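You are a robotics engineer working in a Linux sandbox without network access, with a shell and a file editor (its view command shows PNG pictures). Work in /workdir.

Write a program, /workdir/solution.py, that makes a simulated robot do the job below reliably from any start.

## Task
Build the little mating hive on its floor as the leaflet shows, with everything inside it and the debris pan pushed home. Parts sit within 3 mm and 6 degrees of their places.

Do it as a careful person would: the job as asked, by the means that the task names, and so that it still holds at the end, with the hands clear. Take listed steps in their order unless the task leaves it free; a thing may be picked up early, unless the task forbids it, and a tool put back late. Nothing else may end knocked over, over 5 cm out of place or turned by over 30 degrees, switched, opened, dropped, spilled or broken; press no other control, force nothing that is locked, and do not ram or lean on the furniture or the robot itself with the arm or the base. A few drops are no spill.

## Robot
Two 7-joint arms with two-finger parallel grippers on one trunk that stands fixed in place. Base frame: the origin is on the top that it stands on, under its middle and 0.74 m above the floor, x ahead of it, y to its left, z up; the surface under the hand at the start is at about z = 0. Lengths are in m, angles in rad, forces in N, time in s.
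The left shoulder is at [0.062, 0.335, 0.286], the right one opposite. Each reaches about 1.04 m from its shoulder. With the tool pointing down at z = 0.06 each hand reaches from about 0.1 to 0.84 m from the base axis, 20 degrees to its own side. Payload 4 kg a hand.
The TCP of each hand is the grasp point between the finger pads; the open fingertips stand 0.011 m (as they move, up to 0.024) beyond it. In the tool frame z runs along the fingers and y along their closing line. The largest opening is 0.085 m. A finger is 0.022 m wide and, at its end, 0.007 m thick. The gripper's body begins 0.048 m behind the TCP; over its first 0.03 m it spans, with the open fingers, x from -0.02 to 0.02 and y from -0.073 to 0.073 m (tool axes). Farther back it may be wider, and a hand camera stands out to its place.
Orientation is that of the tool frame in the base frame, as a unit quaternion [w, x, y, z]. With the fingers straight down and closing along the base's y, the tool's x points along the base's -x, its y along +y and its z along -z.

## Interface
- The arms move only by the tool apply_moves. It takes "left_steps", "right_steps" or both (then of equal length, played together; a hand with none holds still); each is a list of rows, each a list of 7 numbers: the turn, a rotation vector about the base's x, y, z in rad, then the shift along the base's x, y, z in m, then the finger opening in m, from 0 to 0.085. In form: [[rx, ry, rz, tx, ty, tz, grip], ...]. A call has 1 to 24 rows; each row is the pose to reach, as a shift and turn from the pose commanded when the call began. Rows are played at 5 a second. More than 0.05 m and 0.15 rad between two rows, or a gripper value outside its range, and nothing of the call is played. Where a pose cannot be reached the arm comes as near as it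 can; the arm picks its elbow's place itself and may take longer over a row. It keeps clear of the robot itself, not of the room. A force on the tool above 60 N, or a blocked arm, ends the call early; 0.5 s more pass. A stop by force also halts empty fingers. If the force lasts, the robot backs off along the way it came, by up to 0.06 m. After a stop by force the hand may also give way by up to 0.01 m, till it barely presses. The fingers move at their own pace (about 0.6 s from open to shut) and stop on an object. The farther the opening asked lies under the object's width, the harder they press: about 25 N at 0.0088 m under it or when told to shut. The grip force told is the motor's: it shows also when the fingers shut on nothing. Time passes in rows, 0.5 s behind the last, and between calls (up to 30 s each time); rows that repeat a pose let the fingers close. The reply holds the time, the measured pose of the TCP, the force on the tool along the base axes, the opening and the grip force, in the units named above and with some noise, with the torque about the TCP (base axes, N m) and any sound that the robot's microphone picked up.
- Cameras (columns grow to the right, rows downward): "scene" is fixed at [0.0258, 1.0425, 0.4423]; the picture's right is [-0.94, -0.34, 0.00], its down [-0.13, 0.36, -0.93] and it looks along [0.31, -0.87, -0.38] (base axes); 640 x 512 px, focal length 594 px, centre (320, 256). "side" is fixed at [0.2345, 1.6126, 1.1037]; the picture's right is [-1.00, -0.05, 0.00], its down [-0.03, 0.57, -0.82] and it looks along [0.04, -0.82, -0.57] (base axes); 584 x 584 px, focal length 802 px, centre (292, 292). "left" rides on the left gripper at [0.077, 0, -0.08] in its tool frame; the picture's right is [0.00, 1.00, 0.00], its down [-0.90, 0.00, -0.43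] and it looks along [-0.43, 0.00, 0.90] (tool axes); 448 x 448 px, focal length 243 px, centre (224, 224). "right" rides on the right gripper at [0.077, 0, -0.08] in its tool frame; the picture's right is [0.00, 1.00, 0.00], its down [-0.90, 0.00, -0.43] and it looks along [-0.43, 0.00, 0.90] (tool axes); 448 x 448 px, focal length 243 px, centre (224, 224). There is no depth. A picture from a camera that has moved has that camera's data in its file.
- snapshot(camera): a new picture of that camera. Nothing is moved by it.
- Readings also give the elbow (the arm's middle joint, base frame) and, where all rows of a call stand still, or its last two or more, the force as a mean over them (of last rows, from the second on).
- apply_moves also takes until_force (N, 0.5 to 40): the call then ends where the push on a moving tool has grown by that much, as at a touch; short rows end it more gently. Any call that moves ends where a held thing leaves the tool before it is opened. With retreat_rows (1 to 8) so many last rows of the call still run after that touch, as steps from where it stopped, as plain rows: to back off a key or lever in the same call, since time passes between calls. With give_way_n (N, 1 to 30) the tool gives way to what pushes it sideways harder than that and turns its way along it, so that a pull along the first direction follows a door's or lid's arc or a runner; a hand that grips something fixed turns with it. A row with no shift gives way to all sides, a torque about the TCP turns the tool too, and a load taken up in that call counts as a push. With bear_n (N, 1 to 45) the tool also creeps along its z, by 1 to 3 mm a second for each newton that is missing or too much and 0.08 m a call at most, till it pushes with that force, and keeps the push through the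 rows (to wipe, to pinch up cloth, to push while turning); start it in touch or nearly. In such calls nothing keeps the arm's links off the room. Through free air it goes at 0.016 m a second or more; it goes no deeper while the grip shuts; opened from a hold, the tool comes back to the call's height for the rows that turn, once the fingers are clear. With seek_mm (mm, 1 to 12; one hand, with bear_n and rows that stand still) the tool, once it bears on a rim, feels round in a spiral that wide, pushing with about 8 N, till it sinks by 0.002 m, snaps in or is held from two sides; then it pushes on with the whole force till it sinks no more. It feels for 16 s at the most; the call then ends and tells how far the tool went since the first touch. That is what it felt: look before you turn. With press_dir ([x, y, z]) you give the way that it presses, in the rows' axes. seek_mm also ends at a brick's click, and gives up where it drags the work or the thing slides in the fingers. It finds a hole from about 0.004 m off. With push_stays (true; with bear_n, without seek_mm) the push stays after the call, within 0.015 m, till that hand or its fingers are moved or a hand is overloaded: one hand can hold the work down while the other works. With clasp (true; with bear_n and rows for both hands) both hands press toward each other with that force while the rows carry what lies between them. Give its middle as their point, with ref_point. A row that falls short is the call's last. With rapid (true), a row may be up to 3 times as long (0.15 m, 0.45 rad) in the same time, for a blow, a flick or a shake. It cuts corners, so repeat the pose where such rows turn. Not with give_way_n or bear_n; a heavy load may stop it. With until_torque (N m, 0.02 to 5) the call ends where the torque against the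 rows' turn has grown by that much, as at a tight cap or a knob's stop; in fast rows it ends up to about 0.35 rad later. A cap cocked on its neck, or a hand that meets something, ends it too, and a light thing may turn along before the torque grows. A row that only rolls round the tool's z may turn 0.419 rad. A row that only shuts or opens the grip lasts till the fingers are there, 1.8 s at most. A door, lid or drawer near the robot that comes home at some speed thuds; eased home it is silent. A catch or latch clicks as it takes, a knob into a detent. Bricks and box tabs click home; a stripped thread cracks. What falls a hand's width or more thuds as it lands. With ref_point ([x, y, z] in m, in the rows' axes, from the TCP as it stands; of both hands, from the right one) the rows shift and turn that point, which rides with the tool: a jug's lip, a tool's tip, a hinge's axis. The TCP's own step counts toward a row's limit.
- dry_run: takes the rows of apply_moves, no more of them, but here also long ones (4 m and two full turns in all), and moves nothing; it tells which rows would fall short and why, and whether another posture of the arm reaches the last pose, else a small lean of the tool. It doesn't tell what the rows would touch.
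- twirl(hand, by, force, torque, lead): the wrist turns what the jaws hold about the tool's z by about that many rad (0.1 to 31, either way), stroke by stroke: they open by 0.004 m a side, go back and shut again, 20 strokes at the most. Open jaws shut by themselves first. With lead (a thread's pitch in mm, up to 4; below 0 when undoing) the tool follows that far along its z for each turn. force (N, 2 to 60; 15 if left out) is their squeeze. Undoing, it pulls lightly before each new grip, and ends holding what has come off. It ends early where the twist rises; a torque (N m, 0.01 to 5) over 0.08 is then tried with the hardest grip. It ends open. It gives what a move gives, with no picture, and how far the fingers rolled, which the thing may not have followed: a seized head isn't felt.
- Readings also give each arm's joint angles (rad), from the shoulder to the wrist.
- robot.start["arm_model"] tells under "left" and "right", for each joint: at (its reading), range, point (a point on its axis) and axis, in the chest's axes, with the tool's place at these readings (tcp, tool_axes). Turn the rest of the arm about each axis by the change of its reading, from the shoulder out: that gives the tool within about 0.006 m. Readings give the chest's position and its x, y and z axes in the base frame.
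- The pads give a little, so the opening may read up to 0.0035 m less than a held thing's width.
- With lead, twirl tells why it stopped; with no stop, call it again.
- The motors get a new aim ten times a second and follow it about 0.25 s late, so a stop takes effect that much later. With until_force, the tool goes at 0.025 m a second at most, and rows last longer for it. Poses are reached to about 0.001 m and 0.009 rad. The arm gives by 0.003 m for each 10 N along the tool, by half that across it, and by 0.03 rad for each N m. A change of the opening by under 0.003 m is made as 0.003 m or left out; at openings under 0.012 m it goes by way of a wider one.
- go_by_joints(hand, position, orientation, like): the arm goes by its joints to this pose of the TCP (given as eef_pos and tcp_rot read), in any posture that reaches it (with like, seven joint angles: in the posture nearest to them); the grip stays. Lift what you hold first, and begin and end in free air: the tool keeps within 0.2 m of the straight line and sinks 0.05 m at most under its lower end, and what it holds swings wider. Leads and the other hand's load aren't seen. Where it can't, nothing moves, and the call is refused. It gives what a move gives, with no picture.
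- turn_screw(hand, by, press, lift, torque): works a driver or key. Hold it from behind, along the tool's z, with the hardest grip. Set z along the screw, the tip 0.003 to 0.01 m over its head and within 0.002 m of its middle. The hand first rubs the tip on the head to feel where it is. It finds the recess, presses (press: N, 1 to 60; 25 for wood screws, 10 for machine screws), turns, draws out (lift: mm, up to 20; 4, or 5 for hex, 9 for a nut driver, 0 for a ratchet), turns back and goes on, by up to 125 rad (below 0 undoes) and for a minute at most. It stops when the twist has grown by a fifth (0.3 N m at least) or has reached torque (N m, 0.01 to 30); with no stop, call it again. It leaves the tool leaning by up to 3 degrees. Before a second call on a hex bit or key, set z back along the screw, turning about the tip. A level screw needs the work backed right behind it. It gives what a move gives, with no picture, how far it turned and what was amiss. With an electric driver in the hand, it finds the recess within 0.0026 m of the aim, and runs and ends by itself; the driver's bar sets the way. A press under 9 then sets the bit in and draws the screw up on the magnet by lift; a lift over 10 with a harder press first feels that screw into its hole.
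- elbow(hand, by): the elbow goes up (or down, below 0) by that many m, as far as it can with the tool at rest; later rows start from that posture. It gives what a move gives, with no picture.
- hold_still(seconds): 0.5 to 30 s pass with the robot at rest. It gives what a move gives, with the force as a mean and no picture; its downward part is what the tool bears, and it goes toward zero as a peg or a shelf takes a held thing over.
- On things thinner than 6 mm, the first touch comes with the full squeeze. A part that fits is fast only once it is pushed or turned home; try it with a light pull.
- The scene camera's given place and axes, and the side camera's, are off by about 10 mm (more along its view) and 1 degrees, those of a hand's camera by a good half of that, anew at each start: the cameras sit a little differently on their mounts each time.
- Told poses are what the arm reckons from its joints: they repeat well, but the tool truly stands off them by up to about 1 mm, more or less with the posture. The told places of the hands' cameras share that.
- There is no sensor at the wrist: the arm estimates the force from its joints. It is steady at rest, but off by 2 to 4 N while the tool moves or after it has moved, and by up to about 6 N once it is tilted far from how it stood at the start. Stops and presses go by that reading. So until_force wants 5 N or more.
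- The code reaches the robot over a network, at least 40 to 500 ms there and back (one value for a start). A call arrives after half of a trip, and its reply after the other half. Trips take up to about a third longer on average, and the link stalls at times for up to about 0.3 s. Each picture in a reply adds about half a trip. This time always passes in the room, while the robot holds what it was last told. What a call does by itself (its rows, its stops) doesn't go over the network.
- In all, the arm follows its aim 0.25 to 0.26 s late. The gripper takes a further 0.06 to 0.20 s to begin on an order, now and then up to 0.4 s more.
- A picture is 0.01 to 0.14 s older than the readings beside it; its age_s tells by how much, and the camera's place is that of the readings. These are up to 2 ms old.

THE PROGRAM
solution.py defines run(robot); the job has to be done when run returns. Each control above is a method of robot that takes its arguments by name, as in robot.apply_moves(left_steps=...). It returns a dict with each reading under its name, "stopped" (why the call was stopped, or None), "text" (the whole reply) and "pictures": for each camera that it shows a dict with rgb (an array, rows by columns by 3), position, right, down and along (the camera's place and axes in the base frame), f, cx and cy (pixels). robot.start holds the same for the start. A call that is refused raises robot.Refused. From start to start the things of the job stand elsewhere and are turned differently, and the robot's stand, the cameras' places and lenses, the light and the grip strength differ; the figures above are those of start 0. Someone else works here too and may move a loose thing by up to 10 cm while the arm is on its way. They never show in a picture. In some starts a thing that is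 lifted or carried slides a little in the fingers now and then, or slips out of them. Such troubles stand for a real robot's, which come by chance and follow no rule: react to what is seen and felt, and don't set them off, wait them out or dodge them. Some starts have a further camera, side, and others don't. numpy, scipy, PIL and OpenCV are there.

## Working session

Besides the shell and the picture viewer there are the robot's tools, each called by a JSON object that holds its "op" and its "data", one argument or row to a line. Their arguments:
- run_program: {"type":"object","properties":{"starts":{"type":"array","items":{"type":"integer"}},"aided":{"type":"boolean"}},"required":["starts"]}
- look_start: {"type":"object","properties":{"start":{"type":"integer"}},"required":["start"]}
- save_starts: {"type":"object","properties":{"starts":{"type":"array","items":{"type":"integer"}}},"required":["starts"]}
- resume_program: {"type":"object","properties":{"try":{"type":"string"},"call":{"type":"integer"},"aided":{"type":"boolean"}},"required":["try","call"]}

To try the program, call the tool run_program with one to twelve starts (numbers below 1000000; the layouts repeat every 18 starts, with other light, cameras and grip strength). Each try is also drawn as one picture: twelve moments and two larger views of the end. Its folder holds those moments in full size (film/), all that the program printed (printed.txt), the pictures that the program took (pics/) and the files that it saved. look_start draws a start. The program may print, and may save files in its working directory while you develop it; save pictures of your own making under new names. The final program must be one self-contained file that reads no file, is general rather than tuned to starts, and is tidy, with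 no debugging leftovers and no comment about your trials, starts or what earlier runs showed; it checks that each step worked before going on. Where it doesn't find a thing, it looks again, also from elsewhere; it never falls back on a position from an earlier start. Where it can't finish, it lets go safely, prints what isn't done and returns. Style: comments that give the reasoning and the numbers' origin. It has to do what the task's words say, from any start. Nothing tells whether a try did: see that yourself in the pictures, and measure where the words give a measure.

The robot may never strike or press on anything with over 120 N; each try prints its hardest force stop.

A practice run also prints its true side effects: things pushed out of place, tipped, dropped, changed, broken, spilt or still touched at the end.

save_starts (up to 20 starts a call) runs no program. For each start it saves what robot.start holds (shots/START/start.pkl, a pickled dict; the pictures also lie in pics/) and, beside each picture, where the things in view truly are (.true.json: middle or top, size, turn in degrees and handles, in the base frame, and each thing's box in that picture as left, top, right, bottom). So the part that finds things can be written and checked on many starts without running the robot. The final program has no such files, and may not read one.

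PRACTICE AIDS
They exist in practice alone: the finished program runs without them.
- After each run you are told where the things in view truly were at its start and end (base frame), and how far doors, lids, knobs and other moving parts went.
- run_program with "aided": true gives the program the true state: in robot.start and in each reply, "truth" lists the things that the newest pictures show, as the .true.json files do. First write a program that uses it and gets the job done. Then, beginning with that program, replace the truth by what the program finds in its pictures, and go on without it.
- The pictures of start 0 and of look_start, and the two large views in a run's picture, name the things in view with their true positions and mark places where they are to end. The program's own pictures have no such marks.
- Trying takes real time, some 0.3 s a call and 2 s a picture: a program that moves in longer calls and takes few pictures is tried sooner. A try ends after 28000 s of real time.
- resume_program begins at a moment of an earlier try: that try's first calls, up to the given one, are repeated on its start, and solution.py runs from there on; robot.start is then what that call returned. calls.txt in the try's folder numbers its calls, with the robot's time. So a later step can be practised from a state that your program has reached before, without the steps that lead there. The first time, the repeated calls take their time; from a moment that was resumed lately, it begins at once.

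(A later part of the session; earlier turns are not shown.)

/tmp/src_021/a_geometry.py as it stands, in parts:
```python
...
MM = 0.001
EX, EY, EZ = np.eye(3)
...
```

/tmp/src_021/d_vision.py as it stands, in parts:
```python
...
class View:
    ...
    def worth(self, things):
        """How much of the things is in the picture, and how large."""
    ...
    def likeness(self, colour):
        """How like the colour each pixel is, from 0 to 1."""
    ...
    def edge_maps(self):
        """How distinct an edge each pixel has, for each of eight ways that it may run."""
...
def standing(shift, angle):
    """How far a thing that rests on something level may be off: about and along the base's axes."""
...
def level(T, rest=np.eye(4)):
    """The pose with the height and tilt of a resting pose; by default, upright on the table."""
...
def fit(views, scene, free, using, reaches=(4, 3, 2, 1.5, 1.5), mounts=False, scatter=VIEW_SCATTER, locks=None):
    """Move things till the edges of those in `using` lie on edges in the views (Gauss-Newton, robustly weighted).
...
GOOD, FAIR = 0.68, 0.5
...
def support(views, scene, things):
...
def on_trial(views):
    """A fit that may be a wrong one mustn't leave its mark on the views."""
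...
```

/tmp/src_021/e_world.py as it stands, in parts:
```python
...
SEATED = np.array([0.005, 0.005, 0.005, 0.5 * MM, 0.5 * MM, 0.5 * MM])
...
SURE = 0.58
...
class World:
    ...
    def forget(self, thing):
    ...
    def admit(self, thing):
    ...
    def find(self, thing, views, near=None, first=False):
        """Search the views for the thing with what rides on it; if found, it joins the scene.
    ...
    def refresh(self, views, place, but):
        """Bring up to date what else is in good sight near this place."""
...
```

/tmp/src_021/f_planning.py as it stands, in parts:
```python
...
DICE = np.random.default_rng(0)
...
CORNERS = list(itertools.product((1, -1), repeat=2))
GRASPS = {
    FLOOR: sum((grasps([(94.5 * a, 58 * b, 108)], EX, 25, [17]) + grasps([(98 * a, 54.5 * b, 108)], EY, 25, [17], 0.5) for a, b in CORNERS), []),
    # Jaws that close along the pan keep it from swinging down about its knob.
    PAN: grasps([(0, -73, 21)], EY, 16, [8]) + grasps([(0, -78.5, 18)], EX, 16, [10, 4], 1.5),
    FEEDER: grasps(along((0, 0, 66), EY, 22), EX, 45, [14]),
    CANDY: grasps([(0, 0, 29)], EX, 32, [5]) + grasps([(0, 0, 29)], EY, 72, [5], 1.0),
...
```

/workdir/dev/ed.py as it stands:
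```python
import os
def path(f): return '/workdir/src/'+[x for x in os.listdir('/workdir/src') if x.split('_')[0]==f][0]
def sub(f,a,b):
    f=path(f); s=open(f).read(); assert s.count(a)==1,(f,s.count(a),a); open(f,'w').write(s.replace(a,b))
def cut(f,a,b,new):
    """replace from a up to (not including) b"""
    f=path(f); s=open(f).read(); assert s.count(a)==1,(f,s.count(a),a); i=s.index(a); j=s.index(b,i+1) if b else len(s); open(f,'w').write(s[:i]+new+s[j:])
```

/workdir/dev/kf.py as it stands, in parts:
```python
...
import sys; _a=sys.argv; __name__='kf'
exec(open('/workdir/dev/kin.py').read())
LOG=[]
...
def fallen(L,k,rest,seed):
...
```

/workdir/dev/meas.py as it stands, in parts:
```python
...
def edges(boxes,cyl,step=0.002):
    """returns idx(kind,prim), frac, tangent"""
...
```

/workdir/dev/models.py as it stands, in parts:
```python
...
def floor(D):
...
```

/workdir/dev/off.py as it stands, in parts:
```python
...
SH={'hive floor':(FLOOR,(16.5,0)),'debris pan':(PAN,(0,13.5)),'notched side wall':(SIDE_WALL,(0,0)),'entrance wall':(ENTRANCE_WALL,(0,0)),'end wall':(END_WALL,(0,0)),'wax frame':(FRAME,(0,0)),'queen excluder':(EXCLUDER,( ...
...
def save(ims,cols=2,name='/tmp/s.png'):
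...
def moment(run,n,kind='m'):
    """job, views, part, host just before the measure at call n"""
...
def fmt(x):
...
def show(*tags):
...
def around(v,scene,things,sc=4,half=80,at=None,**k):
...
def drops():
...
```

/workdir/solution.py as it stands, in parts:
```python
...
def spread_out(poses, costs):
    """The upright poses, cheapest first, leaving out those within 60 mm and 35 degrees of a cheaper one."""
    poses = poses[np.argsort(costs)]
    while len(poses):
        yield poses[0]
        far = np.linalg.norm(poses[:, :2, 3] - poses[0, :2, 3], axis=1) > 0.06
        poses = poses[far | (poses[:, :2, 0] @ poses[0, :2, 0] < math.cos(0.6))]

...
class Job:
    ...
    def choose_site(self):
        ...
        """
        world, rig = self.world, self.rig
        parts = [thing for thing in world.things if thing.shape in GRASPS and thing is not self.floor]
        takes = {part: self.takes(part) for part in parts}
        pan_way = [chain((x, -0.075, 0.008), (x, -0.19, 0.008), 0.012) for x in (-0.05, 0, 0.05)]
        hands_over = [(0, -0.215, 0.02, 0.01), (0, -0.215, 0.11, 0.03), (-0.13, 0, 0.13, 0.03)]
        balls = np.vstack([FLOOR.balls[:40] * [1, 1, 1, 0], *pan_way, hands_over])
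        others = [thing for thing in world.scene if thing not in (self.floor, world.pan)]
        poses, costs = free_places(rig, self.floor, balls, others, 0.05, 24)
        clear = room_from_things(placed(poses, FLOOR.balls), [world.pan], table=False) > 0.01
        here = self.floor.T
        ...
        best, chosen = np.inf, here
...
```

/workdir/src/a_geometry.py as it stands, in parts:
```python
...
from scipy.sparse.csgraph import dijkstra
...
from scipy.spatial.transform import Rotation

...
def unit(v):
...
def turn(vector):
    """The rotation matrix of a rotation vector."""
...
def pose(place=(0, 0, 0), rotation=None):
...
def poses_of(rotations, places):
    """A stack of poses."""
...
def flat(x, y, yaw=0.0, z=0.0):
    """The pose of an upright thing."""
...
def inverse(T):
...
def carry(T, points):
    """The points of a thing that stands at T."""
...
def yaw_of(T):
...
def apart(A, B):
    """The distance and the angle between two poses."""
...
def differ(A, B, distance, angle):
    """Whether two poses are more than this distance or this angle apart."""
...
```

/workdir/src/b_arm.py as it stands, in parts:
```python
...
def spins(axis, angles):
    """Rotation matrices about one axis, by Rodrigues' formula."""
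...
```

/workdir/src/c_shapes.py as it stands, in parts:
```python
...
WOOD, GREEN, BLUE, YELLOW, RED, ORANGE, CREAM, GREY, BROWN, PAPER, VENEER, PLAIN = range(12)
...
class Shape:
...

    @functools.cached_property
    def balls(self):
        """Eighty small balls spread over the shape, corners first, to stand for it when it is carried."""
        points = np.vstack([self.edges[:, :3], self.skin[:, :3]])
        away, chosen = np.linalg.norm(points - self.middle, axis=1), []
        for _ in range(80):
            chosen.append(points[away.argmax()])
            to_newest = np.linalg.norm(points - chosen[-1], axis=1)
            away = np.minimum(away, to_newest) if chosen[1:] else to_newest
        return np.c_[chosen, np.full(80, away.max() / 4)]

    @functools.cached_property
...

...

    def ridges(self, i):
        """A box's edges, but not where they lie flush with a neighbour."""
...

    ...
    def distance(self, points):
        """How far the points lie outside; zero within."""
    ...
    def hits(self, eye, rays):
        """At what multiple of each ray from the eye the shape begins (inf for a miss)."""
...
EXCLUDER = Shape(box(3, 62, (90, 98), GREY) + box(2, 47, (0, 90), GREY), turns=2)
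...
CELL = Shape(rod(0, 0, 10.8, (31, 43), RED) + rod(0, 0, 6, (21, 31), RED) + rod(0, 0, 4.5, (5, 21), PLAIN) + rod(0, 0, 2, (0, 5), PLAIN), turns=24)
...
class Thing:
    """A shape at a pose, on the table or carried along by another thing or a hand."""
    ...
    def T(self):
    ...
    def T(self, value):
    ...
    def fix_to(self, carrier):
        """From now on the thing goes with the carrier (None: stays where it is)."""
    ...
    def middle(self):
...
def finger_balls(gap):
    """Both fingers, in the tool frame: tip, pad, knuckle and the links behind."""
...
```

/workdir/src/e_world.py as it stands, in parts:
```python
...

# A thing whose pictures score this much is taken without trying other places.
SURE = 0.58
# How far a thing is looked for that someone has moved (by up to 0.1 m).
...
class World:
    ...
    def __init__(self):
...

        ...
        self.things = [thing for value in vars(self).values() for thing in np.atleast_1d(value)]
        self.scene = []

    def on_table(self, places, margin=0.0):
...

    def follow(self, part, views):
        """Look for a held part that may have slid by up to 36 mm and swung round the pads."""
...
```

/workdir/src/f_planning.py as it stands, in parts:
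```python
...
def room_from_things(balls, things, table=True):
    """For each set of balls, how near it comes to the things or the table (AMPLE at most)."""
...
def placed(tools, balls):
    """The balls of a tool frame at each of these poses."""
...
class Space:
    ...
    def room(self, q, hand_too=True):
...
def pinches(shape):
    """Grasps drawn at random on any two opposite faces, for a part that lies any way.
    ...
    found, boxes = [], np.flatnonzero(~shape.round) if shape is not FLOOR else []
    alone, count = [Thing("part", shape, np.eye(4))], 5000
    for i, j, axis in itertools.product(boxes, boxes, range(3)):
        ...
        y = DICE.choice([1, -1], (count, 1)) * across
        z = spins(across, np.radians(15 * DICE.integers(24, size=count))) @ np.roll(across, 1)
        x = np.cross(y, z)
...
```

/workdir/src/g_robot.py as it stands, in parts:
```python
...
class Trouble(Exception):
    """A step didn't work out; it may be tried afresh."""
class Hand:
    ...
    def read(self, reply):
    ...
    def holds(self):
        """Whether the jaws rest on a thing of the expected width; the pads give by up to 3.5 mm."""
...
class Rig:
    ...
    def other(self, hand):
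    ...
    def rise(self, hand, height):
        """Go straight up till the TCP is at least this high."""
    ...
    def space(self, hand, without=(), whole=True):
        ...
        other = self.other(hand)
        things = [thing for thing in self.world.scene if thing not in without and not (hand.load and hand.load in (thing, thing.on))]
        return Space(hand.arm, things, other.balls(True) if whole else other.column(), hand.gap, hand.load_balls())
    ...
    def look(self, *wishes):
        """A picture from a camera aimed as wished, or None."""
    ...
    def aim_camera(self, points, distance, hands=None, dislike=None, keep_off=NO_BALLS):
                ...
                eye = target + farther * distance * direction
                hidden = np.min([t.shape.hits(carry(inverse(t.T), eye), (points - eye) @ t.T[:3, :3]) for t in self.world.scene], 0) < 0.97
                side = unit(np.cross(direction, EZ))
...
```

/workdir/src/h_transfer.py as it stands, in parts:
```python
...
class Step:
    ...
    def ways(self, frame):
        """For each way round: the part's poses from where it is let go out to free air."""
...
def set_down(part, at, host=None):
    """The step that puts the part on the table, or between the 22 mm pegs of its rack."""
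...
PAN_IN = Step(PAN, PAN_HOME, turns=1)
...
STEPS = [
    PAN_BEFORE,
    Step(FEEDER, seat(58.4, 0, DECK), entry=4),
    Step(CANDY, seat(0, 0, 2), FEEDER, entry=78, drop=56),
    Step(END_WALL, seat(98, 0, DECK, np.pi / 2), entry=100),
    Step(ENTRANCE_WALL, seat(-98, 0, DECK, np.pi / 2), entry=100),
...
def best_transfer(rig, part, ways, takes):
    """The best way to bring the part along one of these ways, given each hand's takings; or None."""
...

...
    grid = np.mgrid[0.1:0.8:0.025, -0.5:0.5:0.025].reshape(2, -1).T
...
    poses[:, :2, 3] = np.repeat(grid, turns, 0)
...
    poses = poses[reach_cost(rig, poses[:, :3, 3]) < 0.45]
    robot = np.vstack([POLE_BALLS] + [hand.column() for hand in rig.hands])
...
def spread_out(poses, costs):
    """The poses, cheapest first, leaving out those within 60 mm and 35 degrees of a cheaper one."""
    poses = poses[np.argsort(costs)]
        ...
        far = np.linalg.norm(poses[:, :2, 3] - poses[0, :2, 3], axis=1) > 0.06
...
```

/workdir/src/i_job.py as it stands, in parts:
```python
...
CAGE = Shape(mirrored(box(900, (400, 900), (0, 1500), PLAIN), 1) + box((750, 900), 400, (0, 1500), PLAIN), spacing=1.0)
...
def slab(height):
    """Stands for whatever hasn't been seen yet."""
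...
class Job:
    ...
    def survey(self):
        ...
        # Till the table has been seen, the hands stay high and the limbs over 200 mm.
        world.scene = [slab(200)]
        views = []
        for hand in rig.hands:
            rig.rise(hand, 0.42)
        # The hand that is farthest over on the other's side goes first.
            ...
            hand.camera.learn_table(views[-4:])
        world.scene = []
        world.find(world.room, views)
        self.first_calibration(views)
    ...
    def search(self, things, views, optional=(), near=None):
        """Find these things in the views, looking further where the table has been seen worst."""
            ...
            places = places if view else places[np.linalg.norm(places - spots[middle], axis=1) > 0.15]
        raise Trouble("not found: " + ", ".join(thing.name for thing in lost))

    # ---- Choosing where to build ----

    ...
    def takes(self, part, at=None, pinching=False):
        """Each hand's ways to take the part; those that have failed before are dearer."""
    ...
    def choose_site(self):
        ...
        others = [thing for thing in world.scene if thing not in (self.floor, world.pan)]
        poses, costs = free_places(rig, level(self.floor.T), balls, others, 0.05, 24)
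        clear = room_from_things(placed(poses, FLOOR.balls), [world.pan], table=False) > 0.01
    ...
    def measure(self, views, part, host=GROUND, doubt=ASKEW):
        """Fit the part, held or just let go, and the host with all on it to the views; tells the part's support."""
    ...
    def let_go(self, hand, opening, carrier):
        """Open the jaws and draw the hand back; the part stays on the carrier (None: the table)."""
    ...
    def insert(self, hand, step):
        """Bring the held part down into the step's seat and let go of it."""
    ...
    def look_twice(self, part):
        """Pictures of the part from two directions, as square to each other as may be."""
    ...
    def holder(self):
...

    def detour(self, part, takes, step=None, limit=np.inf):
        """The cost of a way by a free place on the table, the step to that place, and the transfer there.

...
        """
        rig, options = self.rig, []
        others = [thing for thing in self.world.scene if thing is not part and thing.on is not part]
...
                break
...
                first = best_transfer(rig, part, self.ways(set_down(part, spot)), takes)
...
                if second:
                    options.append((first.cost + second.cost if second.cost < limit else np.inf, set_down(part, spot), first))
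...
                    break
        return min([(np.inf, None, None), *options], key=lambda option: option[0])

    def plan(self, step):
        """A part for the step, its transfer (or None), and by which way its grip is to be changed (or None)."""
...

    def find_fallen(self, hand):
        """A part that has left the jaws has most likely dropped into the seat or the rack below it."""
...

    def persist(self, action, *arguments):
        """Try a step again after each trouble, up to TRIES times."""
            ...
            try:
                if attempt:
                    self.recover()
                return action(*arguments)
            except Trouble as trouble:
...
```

```bash
cd /workdir && cat > /tmp/e3.py <<'E'
import sys; sys.path.insert(0,'/workdir/dev')
from ed import *
sub('a','from scipy.spatial.transform','from scipy.spatial import ConvexHull\nfrom scipy.spatial.transform')
sub('c','''    def ridges(self, i):''','''    @functools.cached_property
    def hull(self):
        return ConvexHull(self.edges[:, :3]).equations

    def rested(self, T):
        """The pose, tipped and lowered so that the side of its hull that is under its middle lies on the table."""
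        normals, depths = self.hull[:, :3] @ T[:3, :3].T, -self.hull @ [*self.middle, 1]
        side = np.argmax(-normals[:, 2] / depths)
        axis = np.cross(normals[side], -EZ) + 1e-12
        R = turn(unit(axis) * math.asin(min(1, np.linalg.norm(axis)))) @ T[:3, :3]
        return pose([*carry(T, self.middle)[:2], depths[side]] - R @ self.middle, R)

    def ridges(self, i):''')
cut('h','def free_places(','    poses = poses[reach_cost','''def free_places(rig, rest, balls, others, wanted, turns):
    """This resting pose and others like it on a 25 mm grid, at which these balls of a thing lie
    on the table and touch nothing, with a cost that grows as room and reach fall short."""
    grid = np.mgrid[0.1:0.8:0.025, -0.5:0.5:0.025].reshape(2, -1).T
    poses = np.tile([flat(0, 0, yaw - yaw_of(rest)) @ rest for yaw in np.arange(turns) * 2 * np.pi / turns], (len(grid), 1, 1))
    poses[:, :2, 3] = np.repeat(grid, turns, 0)
    poses = np.vstack([[rest], poses])
''')
sub('h','The upright poses, cheapest first','The poses, cheapest first')
sub('h','''        poses = poses[far | (poses[:, :2, 0] @ poses[0, :2, 0] < math.cos(0.6))]''','''        poses = poses[far | ((poses[:, :3, :3] * poses[0, :3, :3]).sum((1, 2)) < 1 + 2 * math.cos(0.6))]''')
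sub('i','free_places(rig, self.floor, balls','free_places(rig, level(self.floor.T), balls')
cut('i','    def detour(self','    def plan(self','''    def detour(self, part, takes, step=None, limit=np.inf):
        """The cost of a way by a free place on the table, the step to that place, and the transfer there.

        With a step, the part must get on from there to that seat, at a cost under the limit.  It
        is stood upright if that can be done; else a fallen part is laid down as it lies.
        """
        rig, options = self.rig, []
        others = [thing for thing in self.world.scene if thing is not part and thing.on is not part]
        for rest, lying_down in (level(part.T), False), (part.shape.rested(part.T), True):
            if options or lying_down and rest[2, 2] > 0.9:
                break
            spots = spread_out(*free_places(rig, rest, part.shape.balls[:30], others, 0.07, 8))
            for tried, spot in enumerate(itertools.islice(spots, 400)):
                first = best_transfer(rig, part, self.ways(set_down(part, spot)), takes)
                second = first and best_transfer(rig, part, self.ways(step or set_down(part, spot)), self.takes(part, spot, lying_down))
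                if second:
                    options.append((first.cost + second.cost if second.cost < limit else np.inf, set_down(part, spot), first))
                if len(options) == 8 or tried > 40 and (options or part.T[2, 2] < 0.9):
                    break
        return min([(np.inf, None, None), *options], key=lambda option: option[0])

''')
E
python3 /tmp/e3.py; cat > /tmp/t2.py <<'E'
import sys; sys.argv=sys.argv[:1]
exec(open('/workdir/dev/kf.py').read())
job,part=fallen(0,7,'y',1); print(fmt(part.T))
tk=job.takes(part,pinching=True); print({h.name:len(v) for h,v in tk.items()})
P=[g for g in pinches(EXCLUDER) if abs(g.width-.008)<1e-4]; T=part.T@np.array([g.tool for g in P])
print(np.round(np.degrees(np.arccos(-T[:,2,2]))).astype(int))
k=T[:,2,2]<0
print(fmt(room_from_things(placed(T[k],finger_balls(.016)),[t for t in job.world.scene if t is not part])*1000))
print(fmt(room_from_things(placed(T[k],finger_balls(.016)),[part],False)*1000))
E
python3 /tmp/t2.py; python3 dev/kf.py "[(5,13,'c',2),(1,13,'c',3),(7,13,'c',3),(3,13,'c',3),(11,13,'c',4)]"
```

```text
<223.6 -390.6 3.0 r 7.29 89.79 -7.29>
{'left': 0, 'right': 0}
[ 90 105  75  90 105 105 105  75  90  90 105 105  90  90  75  90  75  90 105 105  90  90  75  90 105  90   0  90  75  90  75  90 180  75 105  75  90  75 105   0   0  75   0 105  75 180  90  90  90
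  90  90 180  90  90  90   0 105  75 105  75 105  90  90]
[-15.3 -16 -16 -18.7 -15.6 -16 -16 -16 -3.5 -16 -15 -16 -24.8 -16 -16 -15.8 -14.4 -3.5 -2.99 -16 -3.5 -16 -19.8 -16 -24.7 -3.5 -16 -16]
[4 1.86 2.1 4 4 3.67 1.78 3.68 1.53 2.51 4 2.83 2.39 1.47 2.53 4 2.1 2.59 2.48 4 1.99 3.2 4 3.43 2.52 1.01 3.6 3.93]
(5, 13, 'c', 2) queen cell [0.19 0.37] GAVE UP 3s !no hand can bring the queen cell to its  !no hand can bring the queen cell to its  !no hand can bring the queen cell to its 
(1, 13, 'c', 3) queen cell [0.48 0.33] ok 13s take(l y46 c4)
(7, 13, 'c', 3) queen cell [0.74 0.08] ok 23s take(l y46 c2) take(l y46 c4)
(3, 13, 'c', 3) queen cell [-0.04 -0.16] ok 4s take(l y46 c7)
(11, 13, 'c', 4) queen cell [0.47 0.04] ok 2s take(l y46 c4)
```

```bash
cd /workdir && python3 - <<'E'
import sys; sys.path.insert(0,'/workdir/dev')
from ed import *
sub('f','np.radians(15 * DICE.integers(24, size=count))','np.radians(DICE.choice(np.r_[0:360:15, 0:360:45, 0:360:90], count))')
sub('f','np.eye(4))], 5000','np.eye(4))], 8000')
E
cat > /tmp/t2.py <<'E'
import sys; sys.argv=sys.argv[:1]
exec(open('/workdir/dev/kf.py').read())
job,part=fallen(5,13,'c',2); print(fmt(part.T))
others=[t for t in job.world.scene if t is not part]
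print([(t.name,round(1000*room_from_things(placed(part.T,part.shape.balls),[t],False))) for t in others if room_from_things(placed(part.T,part.shape.balls),[t],False)<.05])
job,part=fallen(0,7,'y',1);others=[t for t in job.world.scene if t is not part]
print([(t.name,round(1000*room_from_things(placed(part.T,part.shape.balls),[t],False))) for t in others if room_from_things(placed(part.T,part.shape.balls),[t],False)<.05])
E
python3 /tmp/t2.py
```

```text
<186.1 385.2 3.1 r 43.52 66.89 -55.70>
[('cell stand', 5)]
[('roof', 23), ('frame rack', 4)]
```

```bash
cd /workdir && cat > src/dd_hunt.py <<'E'

# ----------------------------------------------------------------------------
# Hunting for a part that has fallen.  It may lie or lean any way, so poses are
# drawn at random where the pictures show its colour, and the best are bred on.
# ----------------------------------------------------------------------------
class Hunt:
    """Scores many poses of one shape against some views at once."""

    def __init__(self, views, scene, shape, was):
        self.views, self.shape, self.was = views, shape, was
        skin = DICE.permutation(shape.skin[shape.skin[:, 6] != PLAIN])[:320]
        # Faces that look at another of the shape's own hardly ever show.
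        ahead = skin[:, None, :3] + np.arange(1, 110, 1.5)[:, None] * MM * skin[:, None, 3:6]
        self.skin = np.float32(skin[shape.distance(ahead.reshape(-1, 3)).reshape(len(skin), -1).min(1) > 0][:160])
        self.edges = np.float32(DICE.permutation(shape.edges[shape.edges[:, 6:9].any(1)])[:160])
        self.colours, self.kinds = np.unique(self.skin[:, 6].astype(int), return_inverse=True)
        self.corners = shape.balls[:16, :3]
        self.depths = [view.depths(scene) for view in views]
        # A pixel speaks for the part if it has its colour and against it if not, unless a
        # known thing of that colour stands there.  Blurred, it draws poses from farther off.
        self.votes = []
        for view in views:
            votes = [(view.likeness(colour) - 0.4) * (view.depths([t for t in scene if colour in t.shape.colours]) == 9) for colour in self.colours]
            self.votes.append([np.array([cv2.GaussianBlur(np.float32(vote), (0, 0), blur) for vote in votes]) for blur in (3, 0.5)])

    def pictured(self, i, points):
        """Row and column of points (camera axes) in a view, and whether they show there."""
        view = self.views[i]
        pixels = view.pixels(points)
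        column, row = np.moveaxis(pixels.clip(0, 2 * view.centre) + 0.5, -1, 0).astype(int)
        inside = (abs(pixels[..., 0] - view.centre[0]) < view.centre[0]) & (abs(pixels[..., 1] - view.centre[1]) < view.centre[1])
        return row, column, inside & (points[..., 2] > 0.05) & (self.depths[i][row, column] > points[..., 2] - 3 * MM)

    def scores(self, poses, sharp=False):
        """The votes of the pixels that each pose covers; if sharp, also the edges under its edges."""
        total = np.zeros(len(poses))
        for i, view in enumerate(self.views):
            to_camera = np.float32(inverse(view.T) @ poses)
            R, origin = to_camera[:, :3, :3].swapaxes(1, 2), to_camera[:, None, :3, 3]
            eye = np.float32(-origin @ R.swapaxes(1, 2) - self.shape.middle)
            toward = unit(eye)
            row, column, shown = self.pictured(i, self.skin[:, :3] @ R + origin)
            facing = (toward[:, 0] @ self.skin[:, 3:6].T).clip(0)
            # A nearer pose covers more pixels; at 0.3 m it counts once.
            size = 0.18 / ((eye[:, 0] ** 2).sum(1) + 0.09)
            total += 4 * size * (self.votes[i][sharp][self.kinds, row, column] * facing * shown).mean(1)
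            if sharp:
                points = (self.edges[:, :3] + self.shape.bevel * self.edges[:, 6:9]) @ R + origin
                row, column, shown = self.pictured(i, points)
                run = view.pixels(points + self.edges[:, 3:6] @ R * MM) - view.pixels(points)
                way = (np.arctan2(run[..., 1], run[..., 0]) * 8 / np.pi).round().astype(int) % 8
                # An edge shows if one of the two faces that meet in it does.
                shown &= (toward * self.edges[:, 6:9] < 0).any(2)
                total += 0.5 * ((view.edge_maps[way, row, column] - 0.4) * shown).mean(1)
        return total / len(self.views)

    def shaken(self, poses, sizes, grounded):
        """The poses, turned about the middle and shifted so that the ends move by about these sizes; if grounded, along the table only."""
        shape, (turns, shifts) = self.shape, DICE.normal(0, 1, (2, len(poses), 3)) * np.reshape(sizes, (-1, 1))
        R = Rotation.from_rotvec(turns * (EZ if grounded else 1) / shape.radius).as_matrix() @ poses[:, :3, :3]
        places = poses[:, :3, 3] + (poses[:, :3, :3] - R) @ shape.middle + 0.6 * shifts
        on_table = -(R[:, 2] @ self.corners.T).min(1)
        places[:, 2] = on_table if grounded else np.maximum(places[:, 2], on_table - MM)
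        return poses_of(R, places)

    def drawn(self, reach, count, grounded):
        """Poses near where the part was, and poses with a point of it on a spot of its colour."""
        shape = self.shape
        spots = self.was[:3, 3] * [1, 1, 0] + DICE.uniform([-reach, -reach, 0], [reach, reach, 2 * shape.radius if grounded else 0.16], (200000, 3))
        votes = np.zeros(len(spots))
        for i, view in enumerate(self.views):
            row, column, shown = self.pictured(i, carry(inverse(view.T), spots))
            votes += self.votes[i][0][:, row, column].max(0) * shown
        spots = DICE.choice(spots[np.argsort(-votes)[:int(30000 * shape.radius ** 1.5) + 20]], count)
        rests = np.array([shape.rested(pose(rotation=R))[:3, :3] for R in QUARTER_TURNS])
        R = spins(EZ, DICE.uniform(0, 2 * np.pi, count)) @ DICE.choice(np.vstack([rests, QUARTER_TURNS]), count)
        anywhere = poses_of(R, spots - (R @ DICE.choice(self.skin[:, :3], count)[..., None])[..., 0])
        poses = np.vstack([anywhere, np.tile(shape.rested(self.was) if grounded else self.was, (count // 4, 1, 1))])
        return self.shaken(poses, 0.5 * shape.radius * DICE.uniform(0, 1, len(poses)) ** 2, grounded)

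    def distinct(self, poses, scores, count):
        """The best of the poses, leaving out those that take up the same room as a better one."""
        spans = abs(poses[:, :3, :3]) @ self.shape.half
        marks = np.c_[poses[:, :3, :3] @ self.shape.middle + poses[:, :3, 3], spans]
        chosen, left = [], np.argsort(-scores)
        while len(left) and len(chosen) < count:
            chosen.append(left[0])
            left = left[np.linalg.norm(marks[left] - marks[left[0]], axis=1) > 0.12 * self.shape.radius]
        return poses[chosen]

    def bred(self, poses, sizes, sharp, grounded):
        """Each pose is replaced by the best of 40 shaken copies, once for each size; also tells the scores."""
        for size in sizes:
            copies = self.shaken(np.repeat(poses, 40, 0), np.tile(np.linspace(0, 1.5 * size, 40), len(poses)), grounded)
            scores = self.scores(copies, sharp).reshape(-1, 40)
            poses = copies[40 * np.arange(len(poses)) + scores.argmax(1)]
        return poses, scores.max(1)

    def best(self, reach, grounded):
        """A few likely poses within this reach; if grounded, of those that rest on the table."""
        shape, poses = self.shape, self.drawn(reach, 8000, grounded)
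        poses = self.distinct(poses, np.concatenate([self.scores(some) for some in np.array_split(poses, 8)]), 50)
        poses = self.distinct(*self.bred(poses, np.geomspace(0.2, 0.04, 6 if grounded else 12) * shape.radius, False, grounded), 16)
        poses = self.distinct(*self.bred(poses, np.geomspace(5, 1.5, 8) * MM, True, grounded), 3)
        # Colours hardly tell apart the ways round in which the part takes up the same room.
        flips = QUARTER_TURNS[(abs(abs(QUARTER_TURNS) @ shape.half - shape.half) < 0.13 * shape.half.max()).all(1)]
        poses = (poses[:, None] @ poses_of(flips, shape.middle - flips @ shape.middle)).reshape(-1, 4, 4)
        poses, scores = self.bred(poses, np.geomspace(3, 0.7, 10) * MM, True, grounded)
        return poses[np.argsort(-scores)[:8]]
E
python3 - <<'E'
import sys; sys.path.insert(0,'/workdir/dev')
from ed import *
sub('e','''
# A thing whose pictures score''','''FALLEN = np.repeat([0.05, 3 * MM], 3)

# A thing whose pictures score''')
sub('e','''    def follow(self, part, views):''','''    def hunt(self, part, views, reach):
        """Search the views for a part that may lie any way within this reach; if found, it joins the scene, loose."""
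        def fitted(T, doubt, favour=0.0):
            part.T = T
            with on_trial(views):
                fit(views, scene, {part: doubt}, [part], (3, 2.5, 2, 1.5, 1.5, 1.5))
                found = support(views, scene, [part])
            return found.score + 0.3 * hunt.scores(part.T[None], True)[0] + favour, part.T, found

        part.fix_to(None)
        self.forget(part)
        was, shape, scene = part.T, part.shape, self.scene + [part]
        hunt = Hunt(views, self.scene, shape, was)
        options = [fitted(T, FALLEN) for grounded in (True, False) for T in hunt.best(reach, grounded)]
        # A part that seems to lie nearly flat on the table does so, unless that fits clearly worse.
        options += [fitted(shape.rested(T), standing(3 * MM, 0.05), 0.05) for _, T, _ in options if not differ(shape.rested(T), T, 8 * MM, 0.2)]
        _, part.T, found = max(options, key=lambda option: option[0])
        NOTE("hunt", part.name, part.T, np.array(found))
        if found.edges < FAIR or found.colours < 0.35 or found.length < 60:
            part.T = was
            return False
        # A plain box is the same either way up.
        if len(shape.low) == 1 and part.T[2, 2] < 0:
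            part.T = part.T @ pose(2 * shape.middle, turn(EX * np.pi))
        self.admit(part)
        return True

    def follow(self, part, views):''')
E
cat > /tmp/h.py <<'E'
exec(open('/workdir/dev/off.py').read())
NAMES={v[0]:k for k,v in SH.items()}
ims=[]; last=[]
def NOTE(*a):
    if a[0]=='hunt': last[:]=a
for k,(run,n) in enumerate(drops()):
    if k not in eval(sys.argv[1]): continue
    job,V,part,_=moment(run,n,'d'); W=job.world; W.scene=[t for t in W.scene if t.name!='junk']; t0=time.time()
    ok=W.hunt(part,V,.25); part.T=last[2]
    tr=[t for v in V for t in v.truth if t['name']==NAMES[part.shape]]; tr=min(tr,key=lambda t:math.dist(t['centre'],part.middle())) if tr else None
    print(k,part.name,ok,'%.0fs'%(time.time()-t0),fmt(last[3]),tr and 'err %.1f tilt %s %d'%(1000*math.dist(tr['centre'],part.middle()),tr['tilt'],round(np.degrees(np.arccos(part.T[2,2].clip(-1,1))))),flush=True)
    if len(sys.argv)>2:
      for v in sorted(V,key=lambda v:-v.worth([part]))[:3]: ims.append(around(v,W.scene+[part],[part],2,60 if part.shape.radius<.05 else 130,mask=False)); ims[-1]=cv2.resize(ims[-1],(300,300),interpolation=cv2.INTER_AREA)
if ims: save(ims,6,sys.argv[2])
E
(python3 /tmp/h.py "range(12)" > /tmp/h0.txt 2>&1 & python3 /tmp/h.py "range(12,23)" > /tmp/h1.txt 2>&1; wait); cat /tmp/h0.txt /tmp/h1.txt
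```

```text
0 feeder True 10s [0.799 0.799 0.976 1.17e+03] err 0.5 tilt 90 90
1 end wall True 8s [0.81 0.81 0.976 1.42e+03] err 0.3 tilt 90 90
2 candy True 7s [0.716 0.716 0.996 1.34e+03] err 1.3 tilt 0 0
3 queen cell True 6s [0.748 0.748 0.956 1.06e+03] err 0.8 tilt 0 0
4 crown board True 5s [0.816 0.816 0.921 5.36e+03] err 0.7 tilt 0 0
5 roof False 7s [0.412 0.412 0.939 3.15e+03] err 4.3 tilt 20 18
6 debris pan True 8s [0.75 0.75 0.982 4.98e+03] err 0.8 tilt 11 11
7 feeder False 8s [0.205 0.205 0.81 964] err 38.4 tilt 90 90
8 end wall True 6s [0.867 0.867 0.939 1.65e+03] err 2.1 tilt 6 174
9 side wall True 7s [0.787 0.787 0.795 2.72e+03] err 2.0 tilt 0 0
10 excluder True 6s [0.735 0.735 0.896 2.52e+03] err 1.5 tilt 90 90
11 entrance block True 5s [0.74 0.74 0.991 786] err 0.2 tilt 90 90
12 candy True 10s [0.719 0.719 0.974 1.34e+03] err 1.7 tilt 0 90
13 crown board True 7s [0.792 0.792 0.92 4.97e+03] err 0.3 tilt 0 0
14 roof True 6s [0.803 0.803 0.981 3.42e+03] err 2.2 tilt 0 0
15 feeder True 10s [0.906 0.906 0.963 2.01e+03] err 1.2 tilt 0 180
16 end wall True 9s [0.893 0.893 0.89 1.24e+03] err 1.2 tilt 0 180
17 entrance wall True 7s [0.838 0.838 0.984 1.73e+03] err 1.4 tilt 115 115
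18 excluder True 6s [0.772 0.772 0.942 1.99e+03] err 2.2 tilt 44 44
19 entrance block True 5s [0.85 0.85 0.97 686] err 0.4 tilt 90 90
20 frame True 7s [0.835 0.835 0.983 2.02e+03] err 1.2 tilt 19 19
21 crown board True 8s [0.891 0.891 0.757 1.98e+03] err 15.3 tilt 9 171
22 roof True 8s [0.82 0.82 0.91 2.94e+03] err 1.1 tilt 0 0
```

```bash
cd /workdir && python3 /tmp/h.py "[5,7,15,21]" /tmp/s.png
```

```text
5 roof False 8s [0.207 0.207 0.899 3.06e+03] err 4.4 tilt 20 15
7 feeder False 9s [0.234 0.234 0.814 756] err 38.2 tilt 90 90
15 feeder True 9s [0.906 0.906 0.963 2.01e+03] err 1.2 tilt 0 180
21 crown board True 8s [0.745 0.745 0.764 5.12e+03] err 1.3 tilt 9 9
```

View /tmp/s.png

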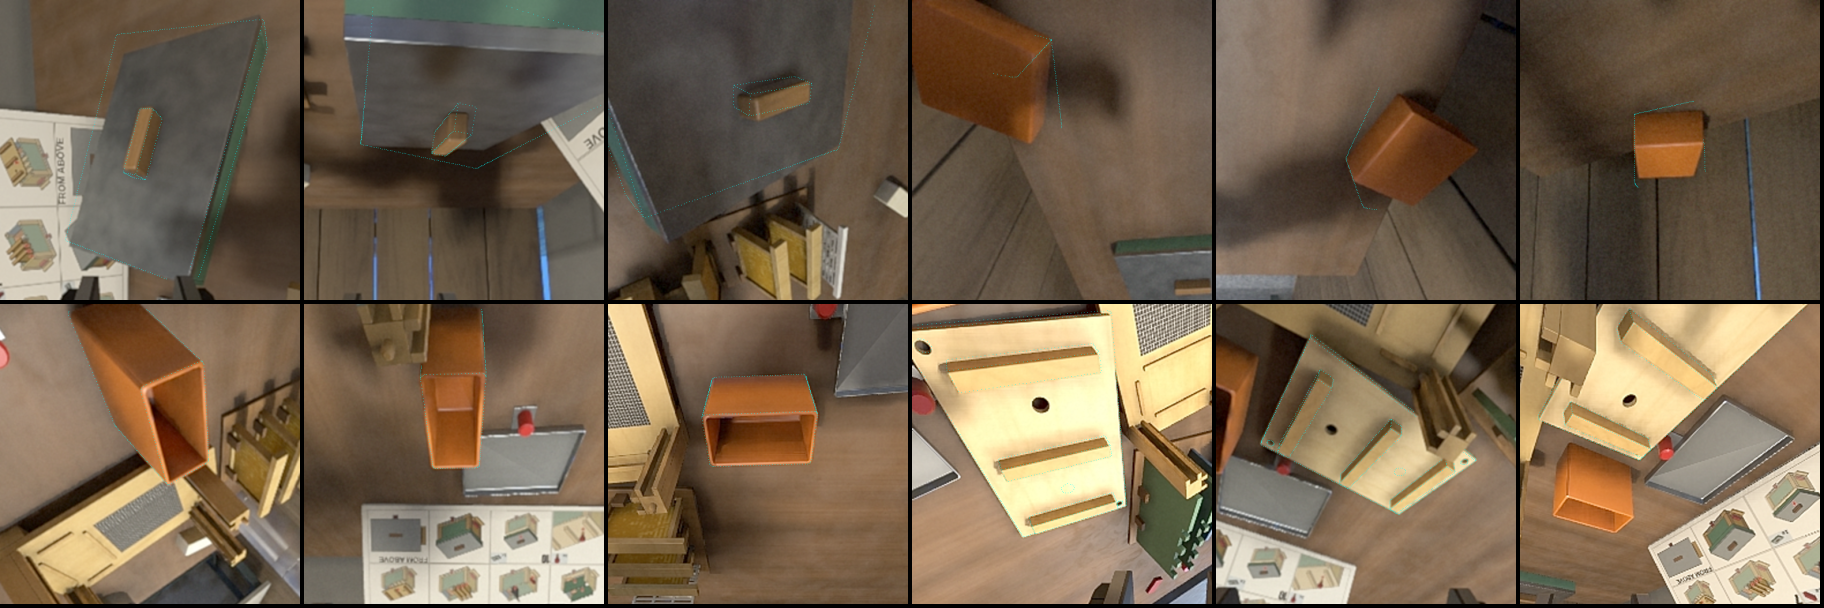

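```bash
cd /workdir && cat > /tmp/e4.py <<'E'
import sys; sys.path.insert(0,'/workdir/dev')
from ed import *
cut('dd',"        poses = self.distinct(*self.bred(poses, np.geomspace(5, 1.5, 8) * MM, True, grounded), 3)",None,'''        poses = self.distinct(*self.bred(poses, np.geomspace(5, 1.5, 8) * MM, True, grounded), 3)
        poses, scores = self.bred((poses[:, None] @ shape.flips).reshape(-1, 4, 4), np.geomspace(3, 0.7, 10) * MM, True, grounded)
        return poses[np.argsort(-scores)[:6]]
''')
sub('c','''    @functools.cached_property
    def hull(self):''','''    @functools.cached_property
    def flips(self):
        """The ways round in which it takes up about the same room; colours hardly tell them apart."""
        turns = QUARTER_TURNS[(abs(abs(QUARTER_TURNS) @ self.half - self.half) < 0.13 * self.half.max()).all(1)]
        return poses_of(turns, self.middle - turns @ self.middle)

    @functools.cached_property
    def hull(self):''')
cut('e','    def hunt(self','    def follow(','''    def hunt(self, part, views, reach):
        """Search the views for a part that may lie any way within this reach; if found, it joins the scene, loose.

        If only its colour is found, it is left there for the next search to start from.
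        """
        def fitted(T, doubt=FALLEN, favour=1.0):
            part.T = T
            with on_trial(views):
                fit(views, scene, {part: doubt}, [part], (4, 3, 2.5, 2, 1.5, 1.5, 1.5))
                found = support(views, scene, [part])
            # Of two poses that fit, the one that accounts for more edges is right.
            merit = max(0, found.edges - 0.4) * found.length * found.colours * favour
            return (merit, hunt.scores(part.T[None], True)[0]), part.T, found

        def best():
            return max(options, key=lambda option: option[0])[1:]

        part.fix_to(None)
        self.forget(part)
        was, shape, scene = part.T, part.shape, self.scene + [part]
        hunt = Hunt(views, self.scene, shape, was)
        options = [fitted(T) for T in (was, *hunt.best(reach, True), *hunt.best(reach, False))]
        options += [fitted(T) for T in best()[0] @ shape.flips]
        # A part that seems to lie nearly flat on the table does so, unless that fits clearly worse.
        options += [fitted(shape.rested(T), standing(3 * MM, 0.05), 1.15) for _, T, _ in options if not differ(shape.rested(T), T, 8 * MM, 0.2)]
        T, found = best()
        NOTE("hunt", part.name, T, np.array(found))
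        part.T = T if found.colours > 0.6 else was
        if found.edges < FAIR or found.colours < 0.35 or found.length < 150:
            return False
        # A plain box is the same either way up.
        part.T = T @ pose(2 * shape.middle, turn(EX * np.pi)) if len(shape.low) == 1 and T[2, 2] < 0 else T
        self.admit(part)
        return True

    def review(self, views, place, built):
        """See whether the parts round a place where something has fallen still stand as they did."""
        self.refresh(views, place, [])
        for part in [thing for thing in self.scene if thing.shape in GRASPS and thing not in (self.floor, *built)]:
            carrier, at = part.on, part.at
            if math.dist(part.middle()[:2], place[:2]) > 0.25:
                continue
            with on_trial(views):
                fit(views, self.scene, {part: SEATED}, [part])
                found, part.at = support(views, self.scene, [part]), at
            if found.length > 200 and found.edges < SURE:
                was = part.T
                if not self.hunt(part, views, 0.2) or not differ(part.T, was, 2 * MM, 0.03):
                    part.on, part.at = carrier, at
                    self.admit(part)

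''')
sub('e','''        self.scene = []
''','''        # The arms also keep clear of what stands for the things that haven't been seen.
        self.scene, self.unseen = [], []
''')
sub('g','things = [thing for thing in self.world.scene if thing not in without','things = [thing for thing in self.world.scene + self.world.unseen\n                  if thing not in without')
sub('g','hidden = np.min([t.shape.hits(carry(inverse(t.T), eye), (points - eye) @ t.T[:3, :3]) for t in self.world.scene], 0) < 0.97','hidden = np.any([t.shape.hits(carry(inverse(t.T), eye), (points - eye) @ t.T[:3, :3]) < 0.97 for t in self.world.scene], 0)')
sub('i','        world.scene = [slab(200)]\n','        world.scene, world.unseen = [], [slab(200)]\n')
sub('i','''        world.scene = []
        world.find(world.room''','''        world.unseen = []
        world.find(world.room''')
cut('i','''            for hand in rig.hands:
                rig.rise(hand, 0.2 +''','''        raise Trouble("not found: "''','''            more = self.look_from_afar(patch + 0.15 * EZ, 0.25)
            views += more
            places = places if more else places[np.linalg.norm(places - spots[middle], axis=1) > 0.15]
''')
sub('i','''    # ---- Choosing where to build ----''','''    def look_from_afar(self, points, distance, dislike=None):
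        """A list with a picture, if a camera gets there with the hands kept over whatever hasn't been seen."""
        world, rig = self.world, self.rig
        for hand in rig.hands:
            rig.rise(hand, 0.2 + (2 * hand.load.shape.radius if hand.load else 0))
        world.unseen = [slab(150)] + [Thing("unseen walls", CAGE, np.eye(4))] * (world.room not in world.scene)
        try:
            view = rig.look(points, distance, None, dislike)
        finally:
            world.unseen = []
        return [view] if view else []

    # ---- Choosing where to build ----''')
cut('i','    def find_fallen(self','    def persist(','''    def reseat(self, part, views):
        """Whether the part has dropped into its rack or a seat that was below it; then it rides on that again."""
        was = part.T
        for step in (step for step in (self.origin, *STEPS[1:], PAN_IN) if step and step.on and step.shape is part.shape):
            host = self.host(step)
            for at in host.T @ np.array(step.seats):
                filled = any(other.shape is part.shape and not differ(other.T, at, 0.01, np.pi) for other in self.world.scene if other is not part)
                if not filled and not differ(level(was, at), at, 0.025, np.pi if part.shape is CELL else 0.5):
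                    part.T = at
                    self.world.admit(part)
                    if self.measure(views, part, host).score > SURE:
                        part.fix_to(host.on or host)
                        return True
                    self.world.forget(part)
        part.T = was
        return False

    def look_for(self, thing):
        """Find a thing that has fallen or been moved, and see what it has done to its neighbours.

        It is looked for from three sides, and then from more and ever farther round.
        """
        world, views, was = self.world, [], thing.middle() * [1, 1, 0]
        square = 0.06 * np.array([[*corner, 0.5] for corner in CORNERS])
        for attempt in range(10):
            place = thing.middle() * [1, 1, 0] + (attempt > 3) * turn(EZ * 2.4 * attempt) @ EX * 0.025 * attempt
            sights = unit(np.reshape([view.T[:3, 3] - place for view in views[-3:]], (-1, 3)))
            views += self.look_from_afar(place + square, 0.32, lambda ways: 3 * ((ways @ sights.T).clip(0) ** 4).sum(1) + 2 * abs(ways[:, 2] - 0.8))
            if attempt < 2 or len(views) < 2:
                continue
            if thing.shape not in GRASPS or thing is self.floor:
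                # A rack is known by its parts; if those have been knocked over, it stands where it did.
                if world.find(thing, views, (was, 0.25)) or attempt > 3 and thing is not self.floor:
                    world.admit(thing)
            elif not self.reseat(thing, views) and world.hunt(thing, views[-5:], 0.2 + 0.02 * attempt):
                # Close pictures tell its ways round apart.
                views = views[-2:] + self.look_twice(thing)
                if world.hunt(thing, views, 0.06) and not differ(thing.T, level(thing.T, thing.T), 0, 0):
                    pass
            if thing in world.scene:
                return world.review(views, thing.middle(), [thing, *self.built])
        self.search([thing], views, near=(was, 0.3))

    def recover(self):
        """Look for what has been lost from the jaws or from sight."""
        world, hand = self.world, self.holder()
        if hand and not hand.holds():
            world.forget(hand.load)
            self.let_go(hand, hand.grasp.width + 12 * MM, None)
        for thing in world.things:
            if thing.on is None and thing not in world.scene and thing is not world.stand:
                self.look_for(thing)

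''')
sub('i','''                views = views[-2:] + self.look_twice(thing)
                if world.hunt(thing, views, 0.06) and not differ(thing.T, level(thing.T, thing.T), 0, 0):
                    pass
''','''                views += self.look_twice(thing)
                world.hunt(thing, views[-4:], 0.06)
''')
sub('i','''                if attempt:
                    self.recover()
''','''                if attempt and action != self.survey:
                    self.recover()
''')
E
python3 /tmp/e4.py; (python3 /tmp/h.py "[0,2,5,8,12,15]" > /tmp/h0.txt 2>&1 & python3 /tmp/h.py "[1,16,17,20,21,3]" > /tmp/h1.txt 2>&1; wait); cat /tmp/h0.txt /tmp/h1.txt; cat dev/sv.py | head -30
```

```text
0 feeder True 11s [0.754 0.754 0.977 1.57e+03] err 0.4 tilt 90 90
2 candy True 9s [0.764 0.764 0.996 1.34e+03] err 1.2 tilt 0 178
5 roof False 7s [0.482 0.482 0.913 3.11e+03] err 10.4 tilt 20 20
8 end wall True 8s [0.87 0.87 0.941 1.65e+03] err 2.1 tilt 6 6
12 candy True 8s [0.767 0.767 0.972 1.34e+03] err 1.2 tilt 0 180
15 feeder True 11s [0.833 0.833 0.948 2.94e+03] err 1.1 tilt 0 0
1 end wall True 9s [0.812 0.812 0.976 1.42e+03] err 0.4 tilt 90 90
3 queen cell True 8s [0.746 0.746 0.954 1.06e+03] err 0.8 tilt 0 0
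16 end wall True 9s [0.894 0.894 0.895 1.24e+03] err 1.2 tilt 0 0
17 entrance wall True 8s [0.838 0.838 0.984 1.73e+03] err 1.4 tilt 115 115
20 frame True 8s [0.836 0.836 0.984 2.02e+03] err 1.2 tilt 19 19
21 crown board True 8s [0.931 0.931 0.759 1.98e+03] err 15.5 tilt 9 171
"""offline survey on recorded pictures: sv.py run ..."""
exec(open('/workdir/dev/off.py').read())
for run in sys.argv[1:]:
    L=int(run.split('start')[1]); t0=time.time()
    job=Job(FakeRobot(pickle.load(open(f'/workdir/shots/{L%18}/start.pkl','rb')))); W=job.world; cams={h.name:h.camera for h in job.rig.hands}
    if os.path.exists(f'/workdir/runs/{run}/rec.pkl'): V,_=rec_views(run,cams); V=[v for v in V if v.n<=int(min(int(f.split('_')[-1][:-4]) for f in glob.glob(f'/workdir/runs/{run}/ck_*.pkl')))]
    else: V=pic_views(run,cams)[:12]
    for h,c in cams.items(): c.learn_table([v for v in V[:8] if v.hand==h])
    W.find(W.room,V[:8]); job.first_calibration(V[:8]); e1={h:c.error.copy() for h,c in cams.items()}; t1=time.time()
    for t in [W.room,W.floor,W.wall_rack,W.frame_rack,W.crown,W.pan,W.roof,W.feeder,W.candy,W.block,W.cell,W.stand]:
        if t not in W.scene: W.find(t,V[:-4])
    t2=time.time(); job.calibrate(V)
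    print('==',run,len(V),'cpu %.0f %.0f %.0f'%(t1-t0,t2-t1,time.time()-t2),'missing',[t.name for t in W.things if t not in W.scene and t is not W.table])
    for h,c in cams.items(): print('  ',h,np.round(e1[h]*1000,1),np.round(c.error*1000,1),'slip rms',np.round(np.sqrt(np.mean([v.slip**2 for v in V if v.hand==h],0))*1000,1))
    print('   sup',[round(support([v],W.scene,[W.floor]).edges,2) for v in V])
    tr=from_truth(true_things(L%18)); o=''
    for t in W.scene:
        c=[x for x in tr if x.shape is t.shape]
        if c and t.on is None:
            x=min(c,key=lambda x:np.linalg.norm(x.middle()-t.middle())); o+=' %s %.1f,%.1f (%.2f)'%(t.name.split()[-1][:5],*((t.middle()-x.middle())[:2]*1000),W.confirm(t,V,False))
    print('  ',o,flush=True)
```

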